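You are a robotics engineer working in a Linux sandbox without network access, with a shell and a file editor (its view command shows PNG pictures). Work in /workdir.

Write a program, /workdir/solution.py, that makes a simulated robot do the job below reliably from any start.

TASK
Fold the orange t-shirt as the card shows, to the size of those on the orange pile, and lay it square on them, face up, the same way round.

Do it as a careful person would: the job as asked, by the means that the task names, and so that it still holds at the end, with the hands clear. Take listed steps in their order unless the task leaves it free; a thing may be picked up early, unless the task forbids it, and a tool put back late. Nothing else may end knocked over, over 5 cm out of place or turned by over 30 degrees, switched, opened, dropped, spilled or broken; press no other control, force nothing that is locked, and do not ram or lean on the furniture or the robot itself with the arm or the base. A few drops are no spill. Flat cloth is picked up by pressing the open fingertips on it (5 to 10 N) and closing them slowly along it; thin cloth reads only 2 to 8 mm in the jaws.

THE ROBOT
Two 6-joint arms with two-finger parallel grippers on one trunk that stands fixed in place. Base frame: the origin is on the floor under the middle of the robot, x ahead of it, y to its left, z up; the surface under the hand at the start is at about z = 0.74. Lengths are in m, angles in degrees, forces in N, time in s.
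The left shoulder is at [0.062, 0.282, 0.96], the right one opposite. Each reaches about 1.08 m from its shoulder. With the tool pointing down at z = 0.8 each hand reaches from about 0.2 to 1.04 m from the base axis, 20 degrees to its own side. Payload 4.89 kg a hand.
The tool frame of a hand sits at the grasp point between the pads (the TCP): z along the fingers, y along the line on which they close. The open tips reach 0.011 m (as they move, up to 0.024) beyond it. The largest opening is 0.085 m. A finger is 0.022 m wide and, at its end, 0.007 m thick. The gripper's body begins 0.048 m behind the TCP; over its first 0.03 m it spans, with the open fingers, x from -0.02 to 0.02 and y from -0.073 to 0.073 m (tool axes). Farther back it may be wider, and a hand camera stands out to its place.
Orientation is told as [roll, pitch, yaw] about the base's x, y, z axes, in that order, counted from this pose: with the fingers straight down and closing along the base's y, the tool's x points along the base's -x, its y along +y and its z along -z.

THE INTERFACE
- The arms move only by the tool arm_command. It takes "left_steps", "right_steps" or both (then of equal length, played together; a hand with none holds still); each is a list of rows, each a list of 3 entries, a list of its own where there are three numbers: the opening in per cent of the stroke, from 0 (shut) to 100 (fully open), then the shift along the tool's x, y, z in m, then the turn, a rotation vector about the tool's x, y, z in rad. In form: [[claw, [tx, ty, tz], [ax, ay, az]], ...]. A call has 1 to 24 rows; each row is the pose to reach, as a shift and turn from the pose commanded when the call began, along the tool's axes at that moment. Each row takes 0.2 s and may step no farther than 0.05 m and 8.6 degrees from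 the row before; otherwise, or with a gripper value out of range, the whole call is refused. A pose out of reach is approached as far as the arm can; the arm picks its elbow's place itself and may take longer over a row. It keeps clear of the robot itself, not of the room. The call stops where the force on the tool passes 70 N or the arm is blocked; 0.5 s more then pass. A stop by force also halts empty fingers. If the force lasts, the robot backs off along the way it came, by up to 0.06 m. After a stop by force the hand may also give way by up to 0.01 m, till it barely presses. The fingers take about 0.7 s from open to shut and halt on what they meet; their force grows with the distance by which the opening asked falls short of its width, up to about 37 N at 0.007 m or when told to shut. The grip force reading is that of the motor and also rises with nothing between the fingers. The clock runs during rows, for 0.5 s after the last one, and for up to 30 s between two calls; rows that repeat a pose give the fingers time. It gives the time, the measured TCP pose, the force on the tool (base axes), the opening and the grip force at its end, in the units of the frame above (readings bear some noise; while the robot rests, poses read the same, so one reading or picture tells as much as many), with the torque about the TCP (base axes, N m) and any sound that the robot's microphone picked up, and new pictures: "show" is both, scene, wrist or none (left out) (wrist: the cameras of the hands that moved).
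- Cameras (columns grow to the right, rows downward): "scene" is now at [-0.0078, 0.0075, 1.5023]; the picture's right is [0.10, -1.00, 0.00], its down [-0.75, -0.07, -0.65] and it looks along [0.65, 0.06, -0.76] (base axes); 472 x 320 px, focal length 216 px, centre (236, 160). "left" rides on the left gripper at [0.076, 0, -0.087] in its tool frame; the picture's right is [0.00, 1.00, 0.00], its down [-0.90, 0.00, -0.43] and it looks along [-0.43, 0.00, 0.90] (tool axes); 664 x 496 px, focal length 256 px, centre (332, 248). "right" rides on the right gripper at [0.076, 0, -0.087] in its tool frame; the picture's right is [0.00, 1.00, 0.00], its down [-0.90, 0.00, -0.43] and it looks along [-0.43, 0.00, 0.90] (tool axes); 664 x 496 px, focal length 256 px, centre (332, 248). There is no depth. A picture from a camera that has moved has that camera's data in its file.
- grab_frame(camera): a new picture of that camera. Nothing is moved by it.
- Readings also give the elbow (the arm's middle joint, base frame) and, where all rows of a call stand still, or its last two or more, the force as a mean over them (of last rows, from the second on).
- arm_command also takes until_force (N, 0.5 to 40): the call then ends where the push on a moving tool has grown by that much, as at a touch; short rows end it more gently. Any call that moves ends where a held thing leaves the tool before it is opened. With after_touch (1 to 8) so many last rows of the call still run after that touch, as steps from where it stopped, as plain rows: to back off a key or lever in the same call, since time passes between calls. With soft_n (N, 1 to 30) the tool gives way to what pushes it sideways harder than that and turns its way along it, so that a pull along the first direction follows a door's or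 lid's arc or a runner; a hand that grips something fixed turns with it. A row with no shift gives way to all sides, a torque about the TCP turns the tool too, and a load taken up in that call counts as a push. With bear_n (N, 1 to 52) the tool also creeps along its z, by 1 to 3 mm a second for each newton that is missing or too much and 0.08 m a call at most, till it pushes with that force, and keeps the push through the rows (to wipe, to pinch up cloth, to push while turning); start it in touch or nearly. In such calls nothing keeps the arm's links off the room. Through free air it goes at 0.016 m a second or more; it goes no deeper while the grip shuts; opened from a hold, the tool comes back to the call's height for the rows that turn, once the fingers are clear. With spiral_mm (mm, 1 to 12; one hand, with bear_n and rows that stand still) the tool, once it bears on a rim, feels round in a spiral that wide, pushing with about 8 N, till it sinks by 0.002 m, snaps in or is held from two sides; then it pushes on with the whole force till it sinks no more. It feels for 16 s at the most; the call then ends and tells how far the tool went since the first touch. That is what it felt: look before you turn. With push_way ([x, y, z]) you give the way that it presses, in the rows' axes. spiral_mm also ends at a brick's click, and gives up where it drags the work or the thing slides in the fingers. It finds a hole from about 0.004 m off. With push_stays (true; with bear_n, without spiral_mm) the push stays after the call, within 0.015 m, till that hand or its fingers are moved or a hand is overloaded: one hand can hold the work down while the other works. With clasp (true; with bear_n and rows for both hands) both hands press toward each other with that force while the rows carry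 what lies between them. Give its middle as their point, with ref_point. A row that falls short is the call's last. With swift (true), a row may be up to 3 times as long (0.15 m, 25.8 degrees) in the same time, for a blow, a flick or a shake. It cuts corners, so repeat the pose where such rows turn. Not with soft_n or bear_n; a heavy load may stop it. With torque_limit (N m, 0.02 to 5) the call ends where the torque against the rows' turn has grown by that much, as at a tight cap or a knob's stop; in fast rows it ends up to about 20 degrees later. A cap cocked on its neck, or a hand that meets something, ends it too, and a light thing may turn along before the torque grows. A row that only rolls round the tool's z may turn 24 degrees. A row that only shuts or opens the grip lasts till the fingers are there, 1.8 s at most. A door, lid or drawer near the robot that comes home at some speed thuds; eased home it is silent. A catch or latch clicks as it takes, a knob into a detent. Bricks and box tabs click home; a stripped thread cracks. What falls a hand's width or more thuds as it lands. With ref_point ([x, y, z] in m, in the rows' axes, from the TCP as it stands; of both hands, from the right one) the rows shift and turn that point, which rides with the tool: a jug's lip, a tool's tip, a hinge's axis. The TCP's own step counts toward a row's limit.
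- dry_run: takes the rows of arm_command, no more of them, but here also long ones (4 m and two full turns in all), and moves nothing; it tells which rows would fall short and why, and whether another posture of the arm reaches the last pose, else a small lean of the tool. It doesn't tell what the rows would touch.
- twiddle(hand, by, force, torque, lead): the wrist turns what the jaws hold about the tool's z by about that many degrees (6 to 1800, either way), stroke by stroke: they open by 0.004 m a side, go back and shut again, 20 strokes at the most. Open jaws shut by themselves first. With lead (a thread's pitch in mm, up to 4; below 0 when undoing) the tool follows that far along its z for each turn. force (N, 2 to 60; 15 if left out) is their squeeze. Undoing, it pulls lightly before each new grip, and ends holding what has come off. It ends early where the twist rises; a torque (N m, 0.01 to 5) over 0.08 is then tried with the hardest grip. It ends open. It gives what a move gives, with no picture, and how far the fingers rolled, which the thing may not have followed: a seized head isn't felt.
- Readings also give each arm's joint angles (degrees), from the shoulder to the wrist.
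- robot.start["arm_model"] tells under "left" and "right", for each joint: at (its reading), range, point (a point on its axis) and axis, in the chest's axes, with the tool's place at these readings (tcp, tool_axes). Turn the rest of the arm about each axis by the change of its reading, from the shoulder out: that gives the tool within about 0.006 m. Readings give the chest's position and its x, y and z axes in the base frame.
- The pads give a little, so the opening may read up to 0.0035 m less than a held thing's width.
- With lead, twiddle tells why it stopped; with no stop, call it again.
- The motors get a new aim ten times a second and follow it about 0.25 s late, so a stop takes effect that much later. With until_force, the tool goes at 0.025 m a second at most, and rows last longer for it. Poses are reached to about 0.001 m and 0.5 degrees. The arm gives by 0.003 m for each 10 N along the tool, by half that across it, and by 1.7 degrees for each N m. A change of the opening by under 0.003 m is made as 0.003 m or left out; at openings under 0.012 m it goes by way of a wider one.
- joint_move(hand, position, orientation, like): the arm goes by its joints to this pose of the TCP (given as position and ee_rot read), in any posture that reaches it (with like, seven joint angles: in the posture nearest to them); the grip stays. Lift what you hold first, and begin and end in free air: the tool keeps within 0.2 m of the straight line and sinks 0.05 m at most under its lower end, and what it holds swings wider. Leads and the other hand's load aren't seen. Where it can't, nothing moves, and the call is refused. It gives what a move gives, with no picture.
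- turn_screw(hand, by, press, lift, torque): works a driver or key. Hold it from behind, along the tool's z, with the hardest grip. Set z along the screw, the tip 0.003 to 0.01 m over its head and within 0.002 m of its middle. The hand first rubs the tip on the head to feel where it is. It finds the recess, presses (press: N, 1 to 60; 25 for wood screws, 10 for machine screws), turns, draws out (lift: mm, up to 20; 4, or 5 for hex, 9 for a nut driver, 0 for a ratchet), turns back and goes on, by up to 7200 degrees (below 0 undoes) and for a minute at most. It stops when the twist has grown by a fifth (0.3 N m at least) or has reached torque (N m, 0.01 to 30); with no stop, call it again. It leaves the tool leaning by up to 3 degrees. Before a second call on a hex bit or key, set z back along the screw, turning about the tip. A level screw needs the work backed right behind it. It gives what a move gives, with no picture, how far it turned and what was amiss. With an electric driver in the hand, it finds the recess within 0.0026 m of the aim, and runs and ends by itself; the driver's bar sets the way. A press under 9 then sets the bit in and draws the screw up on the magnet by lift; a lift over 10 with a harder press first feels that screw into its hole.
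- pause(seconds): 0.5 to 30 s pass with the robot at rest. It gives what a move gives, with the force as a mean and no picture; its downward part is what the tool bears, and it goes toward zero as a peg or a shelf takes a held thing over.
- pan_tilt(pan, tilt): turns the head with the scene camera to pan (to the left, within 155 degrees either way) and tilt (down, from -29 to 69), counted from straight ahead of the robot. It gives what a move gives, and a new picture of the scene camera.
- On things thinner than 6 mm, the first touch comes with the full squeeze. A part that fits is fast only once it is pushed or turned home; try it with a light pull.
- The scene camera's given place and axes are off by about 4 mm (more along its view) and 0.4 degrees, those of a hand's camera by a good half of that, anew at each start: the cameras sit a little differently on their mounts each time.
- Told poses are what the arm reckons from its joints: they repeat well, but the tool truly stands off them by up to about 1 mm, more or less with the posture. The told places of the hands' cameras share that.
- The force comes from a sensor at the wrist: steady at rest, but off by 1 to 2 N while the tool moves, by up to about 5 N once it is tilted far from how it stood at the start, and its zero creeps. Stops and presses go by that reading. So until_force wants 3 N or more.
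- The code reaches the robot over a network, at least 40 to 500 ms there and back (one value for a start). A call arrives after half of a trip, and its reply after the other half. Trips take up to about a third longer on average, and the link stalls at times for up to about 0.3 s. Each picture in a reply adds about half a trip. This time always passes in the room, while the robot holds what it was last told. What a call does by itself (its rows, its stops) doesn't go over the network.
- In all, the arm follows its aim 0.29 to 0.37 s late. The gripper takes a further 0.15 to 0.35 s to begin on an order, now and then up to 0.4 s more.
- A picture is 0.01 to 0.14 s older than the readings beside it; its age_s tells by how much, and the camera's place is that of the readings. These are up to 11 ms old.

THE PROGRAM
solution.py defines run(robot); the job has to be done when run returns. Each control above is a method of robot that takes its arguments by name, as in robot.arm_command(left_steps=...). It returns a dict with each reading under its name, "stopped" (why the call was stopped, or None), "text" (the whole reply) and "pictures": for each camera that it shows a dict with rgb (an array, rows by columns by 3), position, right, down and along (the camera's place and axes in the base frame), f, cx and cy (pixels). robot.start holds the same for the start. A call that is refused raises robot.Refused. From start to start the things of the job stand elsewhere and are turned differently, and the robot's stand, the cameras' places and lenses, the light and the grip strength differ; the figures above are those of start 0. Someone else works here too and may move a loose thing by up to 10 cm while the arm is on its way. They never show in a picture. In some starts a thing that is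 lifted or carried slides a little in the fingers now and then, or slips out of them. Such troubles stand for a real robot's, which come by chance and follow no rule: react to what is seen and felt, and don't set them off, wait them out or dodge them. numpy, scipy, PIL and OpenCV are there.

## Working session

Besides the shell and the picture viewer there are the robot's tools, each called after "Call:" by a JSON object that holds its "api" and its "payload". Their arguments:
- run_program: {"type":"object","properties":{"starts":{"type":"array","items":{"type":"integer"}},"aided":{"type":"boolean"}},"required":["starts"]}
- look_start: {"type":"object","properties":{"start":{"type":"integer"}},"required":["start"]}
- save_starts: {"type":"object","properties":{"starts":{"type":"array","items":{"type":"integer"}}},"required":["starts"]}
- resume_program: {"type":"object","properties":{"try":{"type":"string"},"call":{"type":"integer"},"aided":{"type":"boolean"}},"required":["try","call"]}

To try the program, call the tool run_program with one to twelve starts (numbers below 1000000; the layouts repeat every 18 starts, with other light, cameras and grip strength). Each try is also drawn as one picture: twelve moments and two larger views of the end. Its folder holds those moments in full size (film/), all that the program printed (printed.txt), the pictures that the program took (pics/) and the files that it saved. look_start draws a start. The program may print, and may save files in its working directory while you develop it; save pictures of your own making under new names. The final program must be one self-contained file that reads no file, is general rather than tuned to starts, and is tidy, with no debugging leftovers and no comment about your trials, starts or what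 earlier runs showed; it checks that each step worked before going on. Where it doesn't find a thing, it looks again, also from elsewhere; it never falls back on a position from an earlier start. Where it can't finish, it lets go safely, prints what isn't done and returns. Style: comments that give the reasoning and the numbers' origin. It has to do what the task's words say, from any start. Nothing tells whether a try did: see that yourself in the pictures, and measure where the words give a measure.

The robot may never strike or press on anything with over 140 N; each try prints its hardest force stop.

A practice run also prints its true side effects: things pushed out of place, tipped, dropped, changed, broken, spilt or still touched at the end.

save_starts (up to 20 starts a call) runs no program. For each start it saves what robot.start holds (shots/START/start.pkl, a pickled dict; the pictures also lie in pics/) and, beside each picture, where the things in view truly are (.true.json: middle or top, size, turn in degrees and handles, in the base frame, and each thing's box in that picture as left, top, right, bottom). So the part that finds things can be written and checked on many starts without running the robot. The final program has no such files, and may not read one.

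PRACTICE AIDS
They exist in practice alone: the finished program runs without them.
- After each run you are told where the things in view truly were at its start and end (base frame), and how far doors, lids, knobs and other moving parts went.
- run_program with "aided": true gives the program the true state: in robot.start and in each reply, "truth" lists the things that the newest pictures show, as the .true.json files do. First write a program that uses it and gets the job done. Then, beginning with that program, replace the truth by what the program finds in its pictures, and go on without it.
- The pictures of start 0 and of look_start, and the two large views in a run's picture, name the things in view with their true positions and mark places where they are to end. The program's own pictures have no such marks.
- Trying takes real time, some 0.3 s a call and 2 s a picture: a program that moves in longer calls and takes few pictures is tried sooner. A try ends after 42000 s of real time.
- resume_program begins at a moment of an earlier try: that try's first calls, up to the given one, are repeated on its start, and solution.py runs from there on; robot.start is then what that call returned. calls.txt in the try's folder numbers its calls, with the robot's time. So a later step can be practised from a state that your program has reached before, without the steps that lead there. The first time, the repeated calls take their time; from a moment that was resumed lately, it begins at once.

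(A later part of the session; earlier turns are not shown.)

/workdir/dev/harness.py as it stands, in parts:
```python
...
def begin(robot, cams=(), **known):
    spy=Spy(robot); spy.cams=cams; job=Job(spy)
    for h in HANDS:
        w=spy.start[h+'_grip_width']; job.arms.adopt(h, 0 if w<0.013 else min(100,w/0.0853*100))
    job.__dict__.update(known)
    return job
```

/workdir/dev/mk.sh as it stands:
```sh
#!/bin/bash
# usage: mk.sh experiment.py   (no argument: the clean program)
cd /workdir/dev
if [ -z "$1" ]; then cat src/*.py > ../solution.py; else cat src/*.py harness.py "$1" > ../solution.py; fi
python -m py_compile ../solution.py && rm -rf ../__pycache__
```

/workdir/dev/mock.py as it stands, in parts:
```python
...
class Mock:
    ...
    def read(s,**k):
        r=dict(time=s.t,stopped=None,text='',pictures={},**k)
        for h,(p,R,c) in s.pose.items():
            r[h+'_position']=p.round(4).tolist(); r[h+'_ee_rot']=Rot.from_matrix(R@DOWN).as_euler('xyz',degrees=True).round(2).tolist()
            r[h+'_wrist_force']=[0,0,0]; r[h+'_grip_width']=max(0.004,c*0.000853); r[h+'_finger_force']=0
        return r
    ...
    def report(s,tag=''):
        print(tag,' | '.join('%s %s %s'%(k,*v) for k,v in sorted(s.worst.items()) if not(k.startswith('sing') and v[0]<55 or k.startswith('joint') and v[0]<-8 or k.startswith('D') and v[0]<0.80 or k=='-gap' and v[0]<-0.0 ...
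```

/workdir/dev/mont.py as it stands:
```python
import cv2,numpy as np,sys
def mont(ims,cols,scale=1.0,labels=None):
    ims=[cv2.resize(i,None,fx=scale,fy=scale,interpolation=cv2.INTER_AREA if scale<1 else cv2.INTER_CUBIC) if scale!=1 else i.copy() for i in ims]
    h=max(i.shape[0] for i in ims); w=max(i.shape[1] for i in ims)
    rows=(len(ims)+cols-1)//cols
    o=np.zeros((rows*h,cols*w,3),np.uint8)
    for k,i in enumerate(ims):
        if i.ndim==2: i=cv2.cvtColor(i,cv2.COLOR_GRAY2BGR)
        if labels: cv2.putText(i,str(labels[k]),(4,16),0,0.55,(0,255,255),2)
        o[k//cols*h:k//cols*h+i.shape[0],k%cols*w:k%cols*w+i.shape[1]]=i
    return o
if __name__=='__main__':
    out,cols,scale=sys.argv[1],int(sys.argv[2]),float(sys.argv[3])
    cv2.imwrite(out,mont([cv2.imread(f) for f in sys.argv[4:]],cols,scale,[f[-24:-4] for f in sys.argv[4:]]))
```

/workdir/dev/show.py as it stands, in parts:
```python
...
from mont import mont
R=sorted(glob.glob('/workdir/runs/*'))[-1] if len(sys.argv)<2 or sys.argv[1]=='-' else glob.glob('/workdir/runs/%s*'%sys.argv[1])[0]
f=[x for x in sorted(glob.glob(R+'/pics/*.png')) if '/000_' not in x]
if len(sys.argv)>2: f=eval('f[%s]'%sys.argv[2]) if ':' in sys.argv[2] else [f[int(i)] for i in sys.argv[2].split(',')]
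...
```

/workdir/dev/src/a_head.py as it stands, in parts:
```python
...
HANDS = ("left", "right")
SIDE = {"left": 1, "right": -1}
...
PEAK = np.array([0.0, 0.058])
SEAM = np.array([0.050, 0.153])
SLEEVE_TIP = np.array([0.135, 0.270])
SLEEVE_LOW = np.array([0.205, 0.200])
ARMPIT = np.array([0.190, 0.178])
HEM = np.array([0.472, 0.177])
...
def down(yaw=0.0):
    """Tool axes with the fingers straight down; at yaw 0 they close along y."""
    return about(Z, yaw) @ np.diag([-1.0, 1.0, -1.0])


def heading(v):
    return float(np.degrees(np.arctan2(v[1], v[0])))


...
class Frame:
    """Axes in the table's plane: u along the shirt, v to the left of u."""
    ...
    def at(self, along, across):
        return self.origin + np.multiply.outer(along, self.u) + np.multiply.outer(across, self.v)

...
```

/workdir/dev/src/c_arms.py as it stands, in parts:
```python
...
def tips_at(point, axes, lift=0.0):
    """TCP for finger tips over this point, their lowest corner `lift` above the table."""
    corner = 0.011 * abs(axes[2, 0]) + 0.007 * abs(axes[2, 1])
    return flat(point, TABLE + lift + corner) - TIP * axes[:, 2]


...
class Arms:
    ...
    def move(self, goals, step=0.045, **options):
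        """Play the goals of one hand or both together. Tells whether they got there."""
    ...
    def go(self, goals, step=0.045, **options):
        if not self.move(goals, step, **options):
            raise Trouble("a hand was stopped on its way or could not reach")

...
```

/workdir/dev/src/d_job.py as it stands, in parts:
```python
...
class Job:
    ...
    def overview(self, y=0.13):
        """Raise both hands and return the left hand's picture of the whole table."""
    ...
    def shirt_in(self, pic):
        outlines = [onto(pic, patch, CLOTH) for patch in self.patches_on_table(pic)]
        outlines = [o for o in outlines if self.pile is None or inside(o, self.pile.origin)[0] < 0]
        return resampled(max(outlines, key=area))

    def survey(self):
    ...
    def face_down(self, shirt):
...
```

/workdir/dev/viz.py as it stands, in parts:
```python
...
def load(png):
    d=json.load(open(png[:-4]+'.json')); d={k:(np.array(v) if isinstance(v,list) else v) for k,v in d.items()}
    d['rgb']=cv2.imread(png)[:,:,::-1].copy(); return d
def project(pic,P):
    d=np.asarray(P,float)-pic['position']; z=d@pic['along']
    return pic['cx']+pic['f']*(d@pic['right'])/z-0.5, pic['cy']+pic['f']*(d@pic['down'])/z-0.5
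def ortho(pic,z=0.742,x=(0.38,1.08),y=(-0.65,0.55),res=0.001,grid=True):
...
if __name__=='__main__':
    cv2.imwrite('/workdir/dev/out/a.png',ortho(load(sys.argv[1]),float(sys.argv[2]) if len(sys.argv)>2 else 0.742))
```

Call:
{"api": "run_program", "payload": {"starts": [0,7], "aided": true}}

```text
start 0: the program ran to its end; ended at 28 s after 23 calls; force stops 0; side effects: none; picture: runs/014_start0/film.png
truly, at the start (base frame, m): orange t-shirt middle [0.636, 0.08, 0.751], its own corners (two of the hem, then the upper outer ends) [[0.534, 0.212, 0.742], [0.478, -0.074, 0.742], [0.702, -0.138, 0.741], [0.622, 0.257, 0.741]], the middle of its top edge [0.808, 0.122, 0.742], 54% lying open; folded orange t-shirt middle [0.584, -0.321, 0.771], turned -86.0 degrees; folded orange t-shirt middle [0.597, -0.325, 0.75], turned -88.0 degrees; folding card middle [0.87, -0.339, 0.842], turned -100.0 degrees; lantern stem middle [0.53, 0.616, 0.808], turned -90.0 degrees; teal lantern rib middle [0.732, 0.598, 0.81], turned -180.0 degrees
truly, at the end (base frame, m): orange t-shirt middle [0.676, 0.093, 0.746], its own corners (two of the hem, then the upper outer ends) [[0.826, 0.346, 0.744], [0.962, 0.012, 0.742], [0.688, -0.144, 0.745], [0.541, 0.256, 0.767]], the middle of its top edge [0.614, 0.064, 0.747], 80% lying open; folded orange t-shirt middle [0.584, -0.321, 0.771], turned -86.0 degrees; folded orange t-shirt middle [0.597, -0.325, 0.75], turned -88.0 degrees; folding card middle [0.87, -0.339, 0.842], turned -100.0 degrees
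1297, 1.2097] [0.0, -2.9, 0.1] F[-0.6, -0.1, 0.3] w0.0853 g0 | r [0.6597, -0.3997, 1.1001] [0.1, 0.0, 0.1] F[-0.1, 0.3, -0.4] w0.0853 g0
   truth {'centre': [0.636, 0.08, 0.751], 'corners': [[0.609, 0.257, 0.742], [0.478, -0.074, 0.742], [0.691, -0.143, 0.742], [0.825, 0.123, 0.749]], 'top_z': 0.792, 'own_corners': [[0.534, 0.212, 0.742], [0.478, -0.074, 0.742], [0.702, -0.138, 0.741], [0.622, 0.257, 0.741]], 'lies_open': 0.54, 'neck': [0.808, 0.122, 0.742]}
   truth {'centre': [0.636, 0.08, 0.751], 'corners': [[0.609, 0.257, 0.742], [0.478, -0.074, 0.742], [0.691, -0.143, 0.742], [0.825, 0.123, 0.749]], 'top_z': 0.792, 'own_corners': [[0.534, 0.212, 0.742], [0.478, -0.074, 0.742], [0.702, -0.138, 0.741], [0.622, 0.257, 0.741]], 'lies_open': 0.54, 'neck': [0.808, 0.122, 0.742]}
0.4330000000000001 0.9950000000000007 0.4970000000000007 [ 0.5698 -0.3197] -0.2122283735814055
#4 t6.0 real 15 n12  | l [0.6954, 0.2062, 0.7702] [0.0, 0.0, 61.7] F[0.3, -0.3, 0.1] w0.0360 g0 | r [0.7491, -0.0612, 0.7701] [0.0, 0.1, -38.0] F[-0.1, -0.8, 0.0] w0.0356 g0
#7 t12.1 real 133 n2 {'bear_n': 7} | l [0.6953, 0.2061, 0.7668] [-0.2, 0.0, 61.7] F[0.2, 0.2, 6.7] w0.0060 g5 | r [0.7493, -0.0612, 0.7669] [0.2, 0.0, -38.0] F[-0.5, -1.3, 7.6] w0.0048 g9
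#10 t16.4 real 210 n17  | l [0.8443, 0.3594, 1.1954] [-32.2, -63.4, 56.1] F[-1.1, -3.9, 1.7] w0.0036 g36 | r [0.9777, 0.0079, 1.195] [32.5, -63.4, -14.0] F[-1.5, -0.7, -3.0] w0.0043 g7
#13 t21.1 real 296 n19  | l [0.4716, 0.2193, 0.7886] [-19.5, -51.4, 45.1] F[0.4, -3.3, 1.6] w0.0036 g37 | r [0.6075, -0.1364, 0.7882] [19.5, -51.5, -3.3] F[-0.4, 0.8, -1.9] w0.0043 g6
#16 t22.8 real 315 n1  | l [0.4719, 0.2195, 0.7887] [-19.4, -51.3, 45.0] F[-0.4, -1.4, 2.1] w0.0344 g0 | r [0.6076, -0.1363, 0.7881] [19.5, -51.5, -3.2] F[0.4, -1.9, -1.6] w0.0344 g0
#19 t24.7 real 325 n4  | l [0.4761, 0.2205, 0.8932] [-8.3, -28.9, 37.9] F[-0.1, -0.8, 0.5] w0.0344 g0 | r [0.6121, -0.1344, 0.8925] [8.2, -28.9, 4.3] F[0.0, -1.3, -1.8] w0.0344 g0
0.16 [0.466  0.0128]
#22 t27.8 real 331 n11  | l [0.6609, 0.1296, 1.2086] [-0.1, -2.9, -0.3] F[-0.4, 0.0, 0.7] w0.0848 g0 | r [0.6604, -0.3996, 1.0998] [-0.1, 0.1, 0.0] F[0.1, -0.2, 0.9] w0.0853 g0
   truth {'centre': [0.676, 0.093, 0.746], 'corners': [[0.826, 0.346, 0.744], [0.481, 0.219, 0.758], [0.643, -0.155, 0.755], [0.962, 0.012, 0.742]], 'top_z': 0.777, 'own_corners': [[0.826, 0.346, 0.744], [0.962, 0.012, 0.742], [0.688, -0.144, 0.745], [0.541, 0.256, 0.767]], 'lies_open': 0.8, 'neck': [0.614, 0.064, 0.747]}

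start 7: the program ran to its end; ended at 30 s after 23 calls; force stops 0; side effects: none; picture: runs/014_start7/film.png
truly, at the start (base frame, m): orange t-shirt middle [0.634, -0.062, 0.751], its own corners (two of the hem, then the upper outer ends) [[0.531, 0.069, 0.742], [0.478, -0.218, 0.742], [0.702, -0.28, 0.741], [0.618, 0.115, 0.741]], the middle of its top edge [0.806, -0.018, 0.742], 54% lying open; folded orange t-shirt middle [0.628, -0.55, 0.771], turned -90.0 degrees; folded orange t-shirt middle [0.637, -0.558, 0.75], turned -93.0 degrees; lantern stem middle [0.53, 0.416, 0.808], turned -90.0 degrees; teal lantern rib middle [0.732, 0.398, 0.81], turned -180.0 degrees
truly, at the end (base frame, m): orange t-shirt middle [0.662, 0.026, 0.746], its own corners (two of the hem, then the upper outer ends) [[0.84, 0.265, 0.742], [0.934, -0.059, 0.742], [0.662, -0.217, 0.749], [0.506, 0.217, 0.744]], the middle of its top edge [0.57, 0.003, 0.746], 82% lying open; folded orange t-shirt middle [0.628, -0.55, 0.771], turned -90.0 degrees; folding card middle [0.875, -0.481, 0.842], turned -89.0 degrees; folded orange t-shirt middle [0.637, -0.558, 0.75], turned -93.0 degrees
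1.2098] [0.0, -2.9, -0.1] F[0.0, 0.6, -0.8] w0.0853 g0 | r [0.6604, -0.4001, 1.0999] [0.0, 0.1, 0.0] F[0.4, -0.5, 0.1] w0.0853 g0
   truth {'centre': [0.634, -0.062, 0.751], 'corners': [[0.605, 0.115, 0.742], [0.478, -0.218, 0.742], [0.691, -0.285, 0.742], [0.822, -0.017, 0.749]], 'top_z': 0.792, 'own_corners': [[0.531, 0.069, 0.742], [0.478, -0.218, 0.742], [0.702, -0.28, 0.741], [0.618, 0.115, 0.741]], 'lies_open': 0.54, 'neck': [0.806, -0.018, 0.742]}
   truth {'centre': [0.634, -0.062, 0.751], 'corners': [[0.605, 0.115, 0.742], [0.478, -0.218, 0.742], [0.691, -0.285, 0.742], [0.822, -0.017, 0.749]], 'top_z': 0.792, 'own_corners': [[0.531, 0.069, 0.742], [0.478, -0.218, 0.742], [0.702, -0.28, 0.741], [0.618, 0.115, 0.741]], 'lies_open': 0.54, 'neck': [0.806, -0.018, 0.742]}
0.4290000000000001 0.9950000000000007 0.30100000000000054 [ 0.6142 -0.5459] -0.44216219688707215
#4 t6.2 real 14 n11  | l [0.7153, 0.0524, 0.7695] [0.3, -0.1, 57.5] F[0.3, -0.1, -0.2] w0.0360 g0 | r [0.7634, -0.1798, 0.7693] [-0.1, 0.0, -32.8] F[0.5, -0.5, 0.4] w0.0360 g0
#7 t9.9 real 56 n2 {'bear_n': 7} | l [0.7156, 0.0524, 0.7666] [0.1, 0.3, 57.4] F[-0.6, 0.9, 6.9] w0.0032 g41 | r [0.7641, -0.1796, 0.7666] [0.2, -0.2, -32.7] F[-0.1, 0.9, 6.4] w0.0032 g37
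#10 t15.1 real 160 n17  | l [0.8442, 0.2655, 1.2144] [-32.6, -63.9, 56.7] F[-0.1, -5.4, 0.6] w0.0032 g41 | r [0.9665, -0.0415, 1.2124] [32.2, -63.3, -14.1] F[1.4, 0.8, -1.5] w0.0032 g38
#13 t20.7 real 269 n20  | l [0.4585, 0.1169, 0.7869] [-19.9, -51.6, 45.9] F[0.8, -5.0, 0.6] w0.0032 g40 | r [0.5784, -0.1903, 0.7893] [19.6, -51.2, -3.4] F[2.4, 1.8, -0.7] w0.0032 g37
#16 t23.2 real 307 n1  | l [0.4589, 0.1173, 0.7877] [-19.6, -51.8, 45.6] F[-0.6, -2.6, -0.2] w0.0340 g0 | r [0.5779, -0.1914, 0.7883] [19.6, -51.2, -3.4] F[2.8, -1.1, -1.0] w0.0345 g0
#19 t25.7 real 322 n4  | l [0.4629, 0.1184, 0.8908] [-8.3, -29.1, 38.0] F[-1.0, -0.8, -0.8] w0.0340 g0 | r [0.5826, -0.1895, 0.893] [8.3, -28.8, 3.6] F[1.6, -0.5, -1.4] w0.0345 g0
0.13 [ 0.462 -0.059]
#22 t29.6 real 328 n11  | l [0.6577, 0.1289, 1.2081] [0.4, -3.1, 0.3] F[0.0, 0.1, -0.8] w0.0848 g0 | r [0.6608, -0.3999, 1.0989] [0.1, 0.4, -0.1] F[0.6, 0.0, 0.2] w0.0853 g0
   truth {'centre': [0.662, 0.026, 0.746], 'corners': [[0.84, 0.265, 0.742], [0.463, 0.163, 0.758], [0.614, -0.209, 0.747], [0.939, -0.07, 0.742]], 'top_z': 0.78, 'own_corners': [[0.84, 0.265, 0.742], [0.934, -0.059, 0.742], [0.662, -0.217, 0.749], [0.506, 0.217, 0.744]], 'lies_open': 0.82, 'neck': [0.57, 0.003, 0.746]}
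```

```bash
cd /workdir/dev; cat > sh2.py <<'E'
"""sh2.py run_glob picks [cols] [scale]: pictures of runs; overview pictures are rectified"""
import sys,glob,cv2,numpy as np
from viz import load,ortho
from mont import mont
ims=[];lab=[]
for R in sorted(glob.glob('/workdir/runs/%s'%sys.argv[1]),key=lambda s:(s.split('_start')[0],int(s.split('start')[-1]))):
    f=[x for x in sorted(glob.glob(R+'/pics/*.png')) if '/000_' not in x]
    sel=sys.argv[2]
    if sel.startswith('o'): f=[x for x in f if 'scene' not in x and load(x)['position'][2]>1.25]; sel=sel[1:]
    try: f=eval('f[%s]'%sel) if ':' in sel else [f[int(i)] for i in sel.split(',')]
    except IndexError: continue
    for x in f:
        p=load(x)
        if 'scene' in x: im=cv2.resize(p['rgb'][:,:,::-1],None,fx=1.4,fy=1.4,interpolation=cv2.INTER_CUBIC)
        elif p['position'][2]>1.25 and p['along'][2]<-0.8: im=ortho(p,x=(0.37,1.0),y=(-0.37,0.47),res=0.63/496,grid=len(sys.argv)>5)
        else: im=p['rgb'][::-1,::-1,::-1].copy()
        ims.append(im); lab.append(R.split('/')[-1].replace('_start',':')+' '+x.split('/')[-1][:-4])
cv2.imwrite('/workdir/dev/out/a.png',mont(ims,int(sys.argv[3]) if len(sys.argv)>3 else 3,float(sys.argv[4]) if len(sys.argv)>4 else 0.75,lab))
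print(len(ims))
E
python sh2.py '014*' 6,7,8,9,-1 5 0.55
```

```text
10
```

View /workdir/dev/out/a.png

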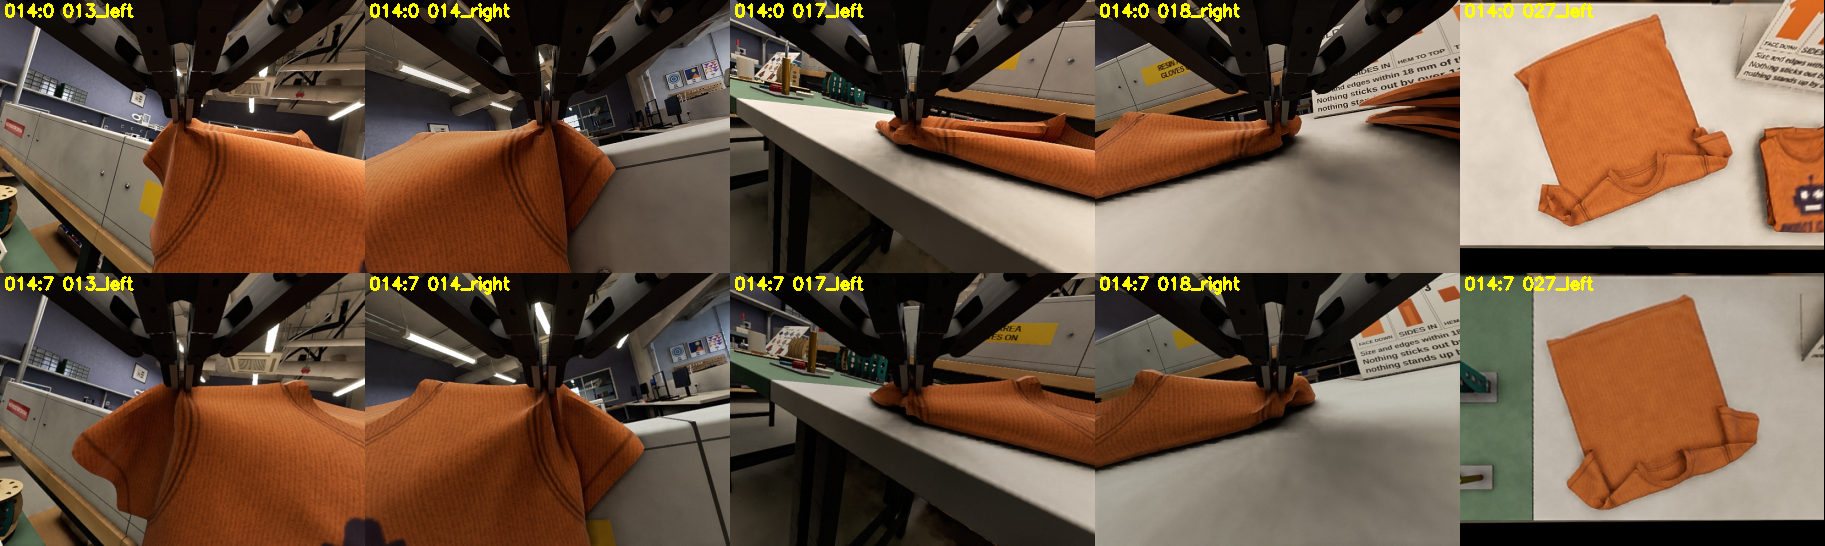

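```bash
cd /workdir/dev; ls ../runs/006_start0/pics/*.png ../runs/007_start0/pics/*.png | xargs -n1 basename | tr '\n' ' '; python - <<'E'
from viz import *
from mont import mont
ims=[]
for f in sorted(glob.glob('../runs/00[67]_start0/pics/*left.png')):
    p=load(f)
    if p['position'][2]>1.1 and '/000' not in f: ims.append(ortho(p,x=(0.43,0.78),y=(-0.12,0.38),res=0.0006)); print(f)
ims=ims[-1:]
p=load('../runs/014_start7/pics/027_left.png'); ims.append(ortho(p,x=(0.43,0.78),y=(-0.25,0.25),res=0.0006))
cv2.imwrite('out/a.png',mont(ims,2))
E
```

```text
026_scene.png 029_left.png 030_right.png 033_left.png 034_right.png 027_scene.png 031_left.png 032_right.png 034_left.png 035_right.png 037_left.png 038_right.png 041_left.png 042_right.png 044_left.png ../runs/006_start0/pics/029_left.png
../runs/007_start0/pics/044_left.png
```

View /workdir/dev/out/a.png

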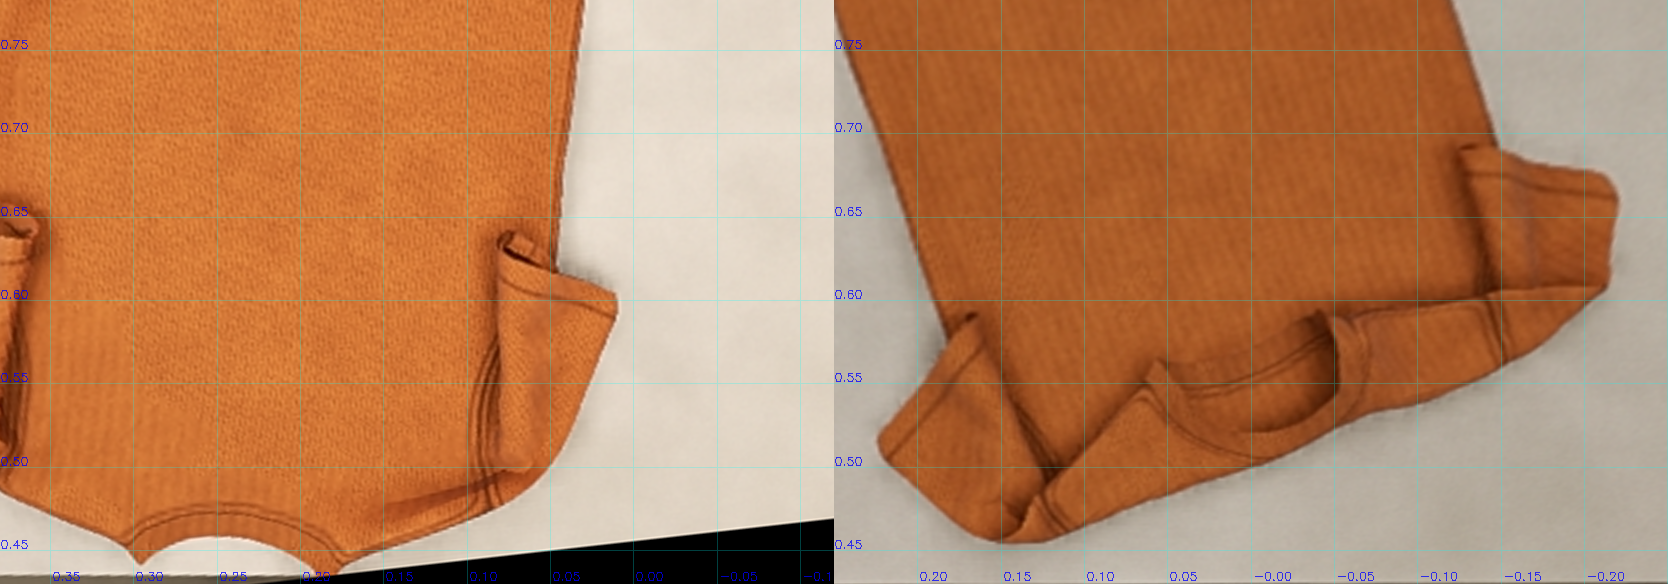

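```bash
cd /workdir/dev; cat >> src/b_vision.py <<'E'
def mirrored(points):
    return np.vstack([points, np.array(points) * (1, -1)])


def between(a, b):
    return np.linspace(a, b, int(np.linalg.norm(np.subtract(b, a)) / 0.006) + 2)


# The edges of the flat shirt that show however the sleeves lie.
BODY = mirrored(np.vstack([between((HEM[0], 0), HEM), between(HEM, (0.26, HEM[1])), between(PEAK, SEAM)]))


def fitted(model, outline, guess):
    """The frame near `guess` in which the model's edge points lie on the outline,
    and how far each stays from it. Points that fit badly get little say."""
    tree, frame = cKDTree(outline), guess
    for slack in np.geomspace(0.04, 0.004, 40):
        miss, index = tree.query(frame.at(*model.T))
        weight = 1 / (1 + (miss / slack) ** 2)
        mine, theirs = np.average(model, 0, weight), np.average(outline[index], 0, weight)
        (xx, xy), (yx, yy) = ((model - mine).T * weight) @ (outline[index] - theirs)
        angle = heading((xx + yy, xy - yx))
        frame = Frame(theirs - Frame((0, 0), angle).at(*mine), angle)
    return frame, tree.query(frame.at(*model.T))[0]


E
python - <<'E'
import pickle,numpy as np
T=[]
for i in range(18):
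    s=pickle.load(open('../shots/%d/start.pkl'%i,'rb')); T.append([round(v,3) for v in s['left_position']+s['right_position']])
open('harness.py','a').write('''_STARTS=np.array(%s)
def layout(robot): return int(np.argmin(np.linalg.norm(_STARTS-(robot.start['left_position']+robot.start['right_position']),axis=1)))
'''%T)
E
cat > e2.py <<'E'
V={0:(.10,'sweep',.004,45),1:(.10,'sweep',.006,45),2:(.10,'sweep',.003,45),3:(.10,'press',3,25),4:(.11,'sweep',.004,45),5:(.11,'press',3,25),
   6:(.09,'sweep',.004,45),7:(.10,'blade',.004,0),8:(.10,'press',2,25),9:(.11,'sweep',.006,45),10:(.08,'sweep',.004,45),11:(.10,'sweep',.004,20)}
def run(robot):
    global GRIP_ARC
    GRIP_ARC,mode,val,op=V[layout(robot)]
    job=begin(robot); arms=job.arms
    shirt=job.survey()
    f=job.face_down(shirt)
    g,miss=fitted(BODY,job.shirt_in(job.overview()),f)
    print(V[layout(robot)],'aim',f.origin,'fit',g.origin,g.angle,np.percentile(miss,[50,90]))
    R={h:down(g.angle+SIDE[h]*(80 if mode!='blade' else 0)) for h in HANDS}
    def P(h,a,c,z): return (tips_at(g.at(a,SIDE[h]*c),R[h],z),R[h],op)
    if mode=='press':
        arms.go({h:[P(h,0.155,0.155,0.06),P(h,0.155,0.155,0.009)] for h in HANDS})
        arms.move({h:[(),P(h,0.152,0.20,0.009),P(h,0.14,0.235,0.009)] for h in HANDS},step=0.007,bear_n=val)
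    else:
        arms.go({h:[P(h,0.155,0.10,0.06),P(h,0.155,0.10,val),()] for h in HANDS})
        arms.go({h:[P(h,0.155,0.18,val),P(h,0.135,0.26,val)] for h in HANDS},step=0.012)
    job.overview()
E
cat > m2.py <<'E'
from mock import *
import glob,sys
exec(''.join(open(f).read() for f in sorted(glob.glob('src/*.py'))+['harness.py',sys.argv[1]]))
import io,contextlib
T=np.array([PEAK,SEAM,SLEEVE_TIP,SLEEVE_LOW,ARMPIT,HEM]); T=np.vstack([T,T[::-1]*(1,-1),[[0.025,0]]])
_fd=Job.face_down
def fd(self,shirt):
    f=_fd(self,shirt); m.shirt=f.at(*T.T); return f
Job.face_down=fd
for i in map(int,sys.argv[2:]):
    m=Mock(i)
    with contextlib.redirect_stdout(io.StringIO()) as o: run(m)
    print([l for l in o.getvalue().split('\n') if l and l[0]!='#']); m.report(i)
E
python m2.py e2.py 0 3 7 9; ./mk.sh e2.py
```

```text
["(0.1, 'sweep', 0.004, 45) aim [0.462 0.016] fit [0.4615 0.0169] 20.839310191008014 [0.0006 0.0011]"]
0 -gap -0.002 cam-cam call 12 row 12 | -table -0.024 right cam call 7 row 19
["(0.1, 'press', 3, 25) aim [0.462 0.   ] fit [ 0.462  -0.0004] 21.061319263869542 [0.0006 0.001 ]"]
3 -gap -0.048 cam-cam call 4 row 9 | -table -0.024 right cam call 7 row 19
["(0.1, 'blade', 0.004, 0) aim [ 0.462 -0.065] fit [ 0.4614 -0.0644] 20.854299545213564 [0.0006 0.001 ]"]
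7 -gap -0.05 cam-cam call 4 row 9 | -table -0.024 right cam call 7 row 19
["(0.11, 'sweep', 0.006, 45) aim [0.462  0.0242] fit [0.4619 0.0244] 20.987777040947883 [0.0007 0.0011]"]
9 -gap -0.002 cam-cam call 12 row 12 | -table -0.024 right cam call 7 row 19 | D right 0.802 call 6 row 1
```

```bash
cd /workdir/dev; sed -i 's/g.angle+SIDE\[h\]\*(80/g.angle-SIDE[h]*(80/' e2.py; python m2.py e2.py 0 3 7 9; ./mk.sh e2.py
```

```text
["(0.1, 'sweep', 0.004, 45) aim [0.462 0.016] fit [0.4615 0.0169] 20.839310191008014 [0.0006 0.0011]"]
0 -gap -0.048 cam-cam call 4 row 10 | -table -0.024 right cam call 7 row 19
["(0.1, 'press', 3, 25) aim [0.462 0.   ] fit [ 0.462  -0.0004] 21.061319263869542 [0.0006 0.001 ]"]
3 -gap -0.048 cam-cam call 4 row 9 | -table -0.024 right cam call 7 row 19
["(0.1, 'blade', 0.004, 0) aim [ 0.462 -0.065] fit [ 0.4614 -0.0644] 20.854299545213564 [0.0006 0.001 ]"]
7 -gap -0.05 cam-cam call 4 row 9 | -table -0.024 right cam call 7 row 19
["(0.11, 'sweep', 0.006, 45) aim [0.462  0.0242] fit [0.4619 0.0244] 20.987777040947883 [0.0007 0.0011]"]
9 -gap -0.059 cam-cam call 4 row 12 | -table -0.024 right cam call 7 row 19 | D right 0.802 call 6 row 1
```

Call:
{"api": "run_program", "payload": {"starts": [0,1,2,3,4,5,6,7,8,9,10,11], "aided": true}}

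```text
start 0: the program ran to its end; ended at 39 s after 15 calls; force stops 0; side effects: none; picture: runs/015_start0/film.png
truly, at the start (base frame, m): orange t-shirt middle [0.636, 0.08, 0.751], its own corners (two of the hem, then the upper outer ends) [[0.534, 0.212, 0.742], [0.478, -0.074, 0.742], [0.702, -0.138, 0.741], [0.622, 0.257, 0.741]], the middle of its top edge [0.808, 0.122, 0.742], 54% lying open; folded orange t-shirt middle [0.584, -0.321, 0.771], turned -86.0 degrees; folded orange t-shirt middle [0.597, -0.325, 0.75], turned -88.0 degrees; folding card middle [0.87, -0.339, 0.842], turned -100.0 degrees; lantern stem middle [0.53, 0.616, 0.808], turned -90.0 degrees; teal lantern rib middle [0.732, 0.598, 0.81], turned -180.0 degrees
truly, at the end (base frame, m): orange t-shirt middle [0.678, -0.036, 0.746], its own corners (two of the hem, then the upper outer ends) [[0.815, 0.216, 0.759], [0.972, -0.086, 0.742], [0.696, -0.231, 0.741], [0.505, 0.159, 0.754]], the middle of its top edge [0.5, -0.118, 0.742], 84% lying open; folded orange t-shirt middle [0.584, -0.324, 0.771], turned -87.0 degrees; folded orange t-shirt middle [0.595, -0.328, 0.75], turned -89.0 degrees; folding card middle [0.87, -0.339, 0.842], turned -100.0 degrees
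[0.3, -0.1, 51.9] F[0.1, 0.0, 0.8] w0.0360 g0 | r [0.7798, -0.0135, 0.7698] [-0.1, 0.0, -26.2] F[0.3, -0.2, 0.0] w0.0356 g0
#5 t11.9 real 117 n2 {'bear_n': 7} | l [0.7443, 0.1744, 0.7667] [0.1, 0.1, 51.9] F[-1.5, 0.5, 6.3] w0.0036 g34 | r [0.7804, -0.0131, 0.7667] [0.2, 0.0, -26.2] F[0.3, 0.8, 5.4] w0.0032 g36
#6 t16.0 real 202 n17  | l [0.8577, 0.3147, 1.2316] [-32.7, -63.8, 56.5] F[0.3, -5.7, 1.7] w0.0032 g34 | r [0.9593, 0.0552, 1.2313] [32.4, -63.6, -14.0] F[-1.8, 0.8, -2.8] w0.0032 g37
#7 t20.7 real 289 n20  | l [0.4566, 0.1607, 0.7891] [-20.3, -51.7, 45.7] F[0.3, -5.1, 1.9] w0.0032 g34 | r [0.5571, -0.1009, 0.7901] [19.5, -51.6, -3.2] F[-1.6, 1.8, -1.4] w0.0032 g37
#8 t22.8 real 320 n1  | l [0.4568, 0.1607, 0.7893] [-20.6, -51.7, 45.7] F[-0.7, -1.5, 1.4] w0.0344 g0 | r [0.5571, -0.1011, 0.7902] [19.7, -51.5, -3.3] F[0.0, -1.5, -1.9] w0.0340 g0
#9 t24.3 real 336 n4  | l [0.4592, 0.1634, 0.8915] [-8.4, -29.1, 37.9] F[-0.8, -0.4, 0.7] w0.0344 g0 | r [0.562, -0.0999, 0.8925] [8.4, -28.8, 3.8] F[-1.1, -1.7, -1.6] w0.0340 g0
#10 t27.2 real 340 n11  | l [0.6573, 0.1307, 1.2084] [0.2, -2.9, -0.1] F[-0.7, -0.2, -0.4] w0.0853 g0 | r [0.6593, -0.3991, 1.0994] [-0.2, -0.2, 0.2] F[-1.0, 0.1, 0.7] w0.0853 g0
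   truth {'centre': [0.667, 0.083, 0.746], 'corners': [[0.83, 0.338, 0.742], [0.479, 0.157, 0.751], [0.553, -0.129, 0.754], [0.956, 0.009, 0.742]], 'top_z': 0.782, 'own_corners': [[0.83, 0.338, 0.742], [0.956, 0.009, 0.742], [0.689, -0.123, 0.743], [0.579, 0.203, 0.762]], 'lies_open': 0.82, 'neck': [0.538, 0.009, 0.765]}
(0.1, 'sweep', 0.004, 45) aim [0.466 0.013] fit [0.4573 0.0084] 20.49914909855012 [0.0026 0.0279]
#12 t31.3 real 354 n16  | l [0.5664, 0.1571, 0.7671] [0.1, 0.0, -59.6] F[-0.5, 0.0, 1.1] w0.0388 g0 | r [0.6369, -0.0305, 0.7671] [0.2, 0.0, 100.4] F[-0.1, 0.0, 0.4] w0.0379 g0
#13 t34.8 real 408 n14  | l [0.4915, 0.3001, 0.7663] [0.1, 0.0, -59.6] F[-0.6, -0.5, -0.2] w0.0388 g0 | r [0.6739, -0.1877, 0.7678] [0.1, 0.0, 100.4] F[0.2, 0.9, -0.1] w0.0379 g0
#14 t38.8 real 430 n16  | l [0.6575, 0.1305, 1.2085] [0.0, -3.1, -0.1] F[0.1, 0.5, 0.2] w0.0853 g0 | r [0.6596, -0.3989, 1.0995] [-0.3, 0.1, -0.2] F[-0.2, -0.1, -0.2] w0.0853 g0
   truth {'centre': [0.678, -0.036, 0.746], 'corners': [[0.814, 0.218, 0.748], [0.49, 0.139, 0.75], [0.562, -0.226, 0.743], [0.972, -0.086, 0.742]], 'top_z': 0.775, 'own_corners': [[0.815, 0.216, 0.759], [0.972, -0.086, 0.742], [0.696, -0.231, 0.741], [0.505, 0.159, 0.754]], 'lies_open': 0.84, 'neck': [0.5, -0.118, 0.742]}

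start 1: the program ran to its end; ended at 41 s after 15 calls; force stops 0; side effects: none; picture: runs/015_start1/film.png
truly, at the start (base frame, m): orange t-shirt middle [0.668, -0.044, 0.751], its own corners (two of the hem, then the upper outer ends) [[0.551, 0.075, 0.742], [0.529, -0.215, 0.742], [0.758, -0.253, 0.741], [0.632, 0.13, 0.741]], the middle of its top edge [0.834, 0.018, 0.742], 54% lying open; folded orange t-shirt middle [0.623, -0.496, 0.771], turned -97.0 degrees; folded orange t-shirt middle [0.632, -0.51, 0.75], turned -99.0 degrees; folding card middle [0.879, -0.483, 0.842], turned -89.0 degrees; teal lantern rib middle [0.732, 0.448, 0.81], turned -180.0 degrees; lantern stem middle [0.53, 0.466, 0.808], turned -90.0 degrees; teal lantern rib middle [0.732, 0.486, 0.81], turned -180.0 degrees
truly, at the end (base frame, m): orange t-shirt middle [0.546, 0.212, 0.757], its own corners (two of the hem, then the upper outer ends) [[0.795, 0.293, 0.742], [0.634, -0.015, 0.752], [0.426, 0.227, 0.774], [0.519, 0.265, 0.741]], the middle of its top edge [0.484, 0.227, 0.772], 48% lying open; folded orange t-shirt middle [0.623, -0.496, 0.771], turned -97.0 degrees; folded orange t-shirt middle [0.632, -0.51, 0.75], turned -99.0 degrees; folding card middle [0.879, -0.483, 0.842], turned -89.0 degrees
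.0615, 0.7695] [0.1, -0.2, 59.0] F[0.5, 0.3, -1.4] w0.0353 g0 | r [0.8204, -0.121, 0.7699] [0.0, 0.1, -20.1] F[0.6, 0.2, 0.3] w0.0357 g0
#5 t11.9 real 133 n2 {'bear_n': 7} | l [0.7635, 0.0609, 0.7662] [-0.4, 0.0, 58.9] F[0.8, -0.9, 6.7] w0.0040 g4 | r [0.821, -0.1209, 0.7665] [0.3, -0.2, -20.1] F[-1.2, -0.6, 7.5] w0.0048 g4
#6 t16.4 real 218 n18  | l [0.8621, 0.2884, 1.2297] [-31.7, -63.9, 55.5] F[-3.0, 1.5, 0.2] w0.0040 g4 | r [0.9611, 0.0295, 1.2292] [32.3, -63.5, -14.1] F[-1.4, 3.2, 0.4] w0.0053 g4
#7 t21.2 real 311 n20  | l [0.4568, 0.1344, 0.7888] [-19.4, -51.2, 45.1] F[-1.3, 1.2, 0.8] w0.0044 g4 | r [0.5568, -0.1264, 0.7908] [19.4, -51.4, -3.1] F[-1.0, 3.5, 0.9] w0.0053 g4
#8 t22.9 real 329 n1  | l [0.4568, 0.1346, 0.7883] [-19.3, -51.2, 45.1] F[-2.2, 3.8, 1.4] w0.0344 g0 | r [0.5574, -0.1274, 0.7889] [19.4, -51.4, -3.6] F[0.4, 0.5, 0.9] w0.0344 g0
#9 t24.5 real 336 n4  | l [0.462, 0.1364, 0.8928] [-8.1, -28.5, 38.0] F[-1.4, 1.6, -0.4] w0.0344 g0 | r [0.5619, -0.1255, 0.8934] [8.5, -28.7, 3.7] F[0.2, -0.2, 0.1] w0.0344 g0
#10 t27.6 real 339 n11  | l [0.6623, 0.1291, 1.2082] [0.3, -2.6, 0.0] F[0.6, -0.1, -0.8] w0.0853 g0 | r [0.6595, -0.3981, 1.1008] [-0.3, 0.1, -0.1] F[-0.1, 0.1, 0.0] w0.0853 g0
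   truth {'centre': [0.669, 0.069, 0.746], 'corners': [[0.833, 0.322, 0.742], [0.473, 0.169, 0.757], [0.612, -0.138, 0.76], [0.962, -0.011, 0.745]], 'top_z': 0.785, 'own_corners': [[0.833, 0.322, 0.742], [0.962, -0.011, 0.745], [0.693, -0.128, 0.746], [0.564, 0.222, 0.755]], 'lies_open': 0.81, 'neck': [0.549, 0.025, 0.751]}
(0.1, 'sweep', 0.006, 45) aim [ 0.466 -0.013] fit [ 0.4596 -0.011 ] 20.66715087292922 [0.0013 0.0271]
#12 t32.1 real 351 n16  | l [0.5687, 0.138, 0.7686] [-0.2, 0.3, -59.3] F[0.0, 0.2, -0.3] w0.0389 g0 | r [0.6395, -0.0495, 0.7691] [0.5, 0.1, 100.4] F[-0.3, 0.2, 0.6] w0.0389 g0
#13 t36.8 real 421 n14  | l [0.494, 0.2802, 0.7699] [-0.3, 0.2, -59.2] F[0.2, -0.2, -0.4] w0.0304 g0 | r [0.6765, -0.2067, 0.7697] [0.1, 0.2, 100.5] F[0.0, 0.2, 0.2] w0.0376 g0
#14 t40.9 real 448 n16  | l [0.662, 0.1287, 1.2079] [0.4, -2.8, 0.0] F[-0.1, 0.3, -0.5] w0.0853 g0 | r [0.6593, -0.3979, 1.1] [-0.2, 0.3, -0.4] F[0.1, 0.4, 0.0] w0.0853 g0
   truth {'centre': [0.546, 0.212, 0.757], 'corners': [[0.436, 0.299, 0.753], [0.424, 0.157, 0.762], [0.632, -0.019, 0.742], [0.797, 0.296, 0.752]], 'top_z': 0.806, 'own_corners': [[0.795, 0.293, 0.742], [0.634, -0.015, 0.752], [0.426, 0.227, 0.774], [0.519, 0.265, 0.741]], 'lies_open': 0.48, 'neck': [0.484, 0.227, 0.772]}

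start 2: the program crashed; ended at 35 s after 13 calls; force stops 0; side effects: camp tee is still touched; picture: runs/015_start2/film.png
truly, at the start (base frame, m): orange t-shirt middle [0.621, -0.095, 0.751], its own corners (two of the hem, then the upper outer ends) [[0.519, 0.038, 0.742], [0.462, -0.248, 0.742], [0.685, -0.314, 0.741], [0.607, 0.082, 0.741]], the middle of its top edge [0.793, -0.054, 0.742], 54% lying open; folded orange t-shirt middle [0.6, -0.489, 0.771], turned -88.0 degrees; folded orange t-shirt middle [0.61, -0.495, 0.75], turned -91.0 degrees; folding card middle [0.851, -0.498, 0.842], turned -87.0 degrees; lantern stem middle [0.53, 0.466, 0.808], turned -90.0 degrees; teal lantern rib middle [0.732, 0.448, 0.81], turned -180.0 degrees; teal lantern rib middle [0.732, 0.486, 0.81], turned -180.0 degrees; teal lantern rib middle [0.732, 0.524, 0.81], turned -180.0 degrees; stem holder middle [0.53, 0.524, 0.748], turned -90.0 degrees; teal lantern rib middle [0.732, 0.562, 0.81], turned -180.0 degrees
truly, at the end (base frame, m): orange t-shirt middle [0.655, 0.004, 0.748], its own corners (two of the hem, then the upper outer ends) [[0.773, 0.245, 0.751], [0.932, -0.068, 0.743], [0.696, -0.217, 0.741], [0.497, 0.264, 0.741]], the middle of its top edge [0.581, -0.004, 0.775], 70% lying open; lantern stem middle [0.53, 0.466, 0.808], turned -90.0 degrees; stem holder middle [0.53, 0.524, 0.748], turned -90.0 degrees; folded orange t-shirt middle [0.6, -0.489, 0.771], turned -88.0 degrees; folded orange t-shirt middle [0.61, -0.495, 0.75], turned -91.0 degrees; teal lantern rib middle [0.732, 0.448, 0.81], turned -180.0 degrees; teal lantern rib middle [0.732, 0.486, 0.81], turned -180.0 degrees; folding card middle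 [0.851, -0.498, 0.842], turned -87.0 degrees; rib rack middle [0.735, 0.524, 0.75], turned -90.0 degrees; teal lantern rib middle [0.732, 0.524, 0.81], turned -180.0 degrees; teal lantern rib middle [0.732, 0.562, 0.81], turned -180.0 degrees; teal lantern rib middle [0.732, 0.6, 0.81], turned -180.0 degrees
n2 {'bear_n': 7} | l [0.7291, -0.0008, 0.766] [-0.4, -0.1, 51.5] F[0.8, 1.1, 7.0] w0.0035 g28 | r [0.7646, -0.1925, 0.766] [0.1, -0.1, -27.0] F[1.2, -0.7, 5.9] w0.0032 g26
#6 t14.8 real 186 n19  | l [0.8611, 0.2907, 1.2305] [-31.7, -63.5, 55.4] F[3.2, -4.3, -0.4] w0.0032 g28 | r [0.9578, 0.0304, 1.2319] [32.1, -63.6, -13.9] F[1.2, 1.9, 0.0] w0.0032 g26
#7 t19.7 real 294 n20  | l [0.455, 0.1369, 0.7904] [-19.4, -51.4, 45.3] F[3.7, -3.7, 0.1] w0.0032 g29 | r [0.5559, -0.1252, 0.7897] [19.7, -51.4, -3.1] F[1.1, 2.9, 0.6] w0.0032 g26
#8 t21.5 real 324 n1  | l [0.4551, 0.1369, 0.7904] [-19.2, -51.3, 45.1] F[2.3, -0.5, -0.1] w0.0345 g0 | r [0.5557, -0.1274, 0.7886] [19.7, -51.3, -3.5] F[1.7, -0.5, 0.0] w0.0340 g0
#9 t23.4 real 341 n4  | l [0.4608, 0.1388, 0.8945] [-8.2, -28.8, 37.8] F[1.4, -0.4, -0.9] w0.0345 g0 | r [0.5607, -0.1262, 0.8927] [8.5, -28.6, 3.9] F[1.4, 0.0, -0.4] w0.0340 g0
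#10 t26.5 real 345 n11  | l [0.6633, 0.1293, 1.2096] [0.2, -2.6, 0.2] F[-0.1, -0.3, -0.4] w0.0853 g0 | r [0.6612, -0.4009, 1.0989] [0.0, 0.0, 0.1] F[-0.3, -0.6, 0.3] w0.0853 g0
   truth {'centre': [0.667, 0.058, 0.746], 'corners': [[0.82, 0.316, 0.742], [0.487, 0.125, 0.752], [0.565, -0.151, 0.765], [0.956, -0.012, 0.742]], 'top_z': 0.779, 'own_corners': [[0.82, 0.316, 0.742], [0.956, -0.012, 0.742], [0.696, -0.124, 0.741], [0.573, 0.181, 0.764]], 'lies_open': 0.8, 'neck': [0.543, -0.028, 0.761]}
(0.1, 'sweep', 0.003, 45) aim [ 0.464 -0.011] fit [ 0.4604 -0.0229] 22.47924216493274 [0.0014 0.0341]
#12 t31.3 real 360 n16  | l [0.5652, 0.1297, 0.7684] [-0.1, 0.2, -57.5] F[-0.8, 0.4, 1.5] w0.0385 g0 | r [0.6412, -0.0561, 0.7667] [0.2, -0.1, 102.5] F[0.2, 0.1, 1.1] w0.0385 g0
#13 t35.1 real 429 n14  | l [0.4923, 0.2569, 0.7715] [-0.5, -2.9, -55.5] F[19.9, -47.0, -0.4] w0.0400 g6 | r [0.6777, -0.1958, 0.7669] [0.8, -2.9, 100.8] F[-17.9, 47.5, 5.1] w0.0400 g4
Traceback (most recent call last):
  File "solution.py", line 471, in run
    arms.go({h:[P(h,0.155,0.18,val),P(h,0.135,0.26,val)] for h in HANDS},step=0.012)
    ~~~~~~~^^^^^^^^^^^^^^^^^^^^^^^^^^^^^^^^^^^^^^^^^^^^^^^^^^^^^^^^^^^^^^^^^^^^^^^^^
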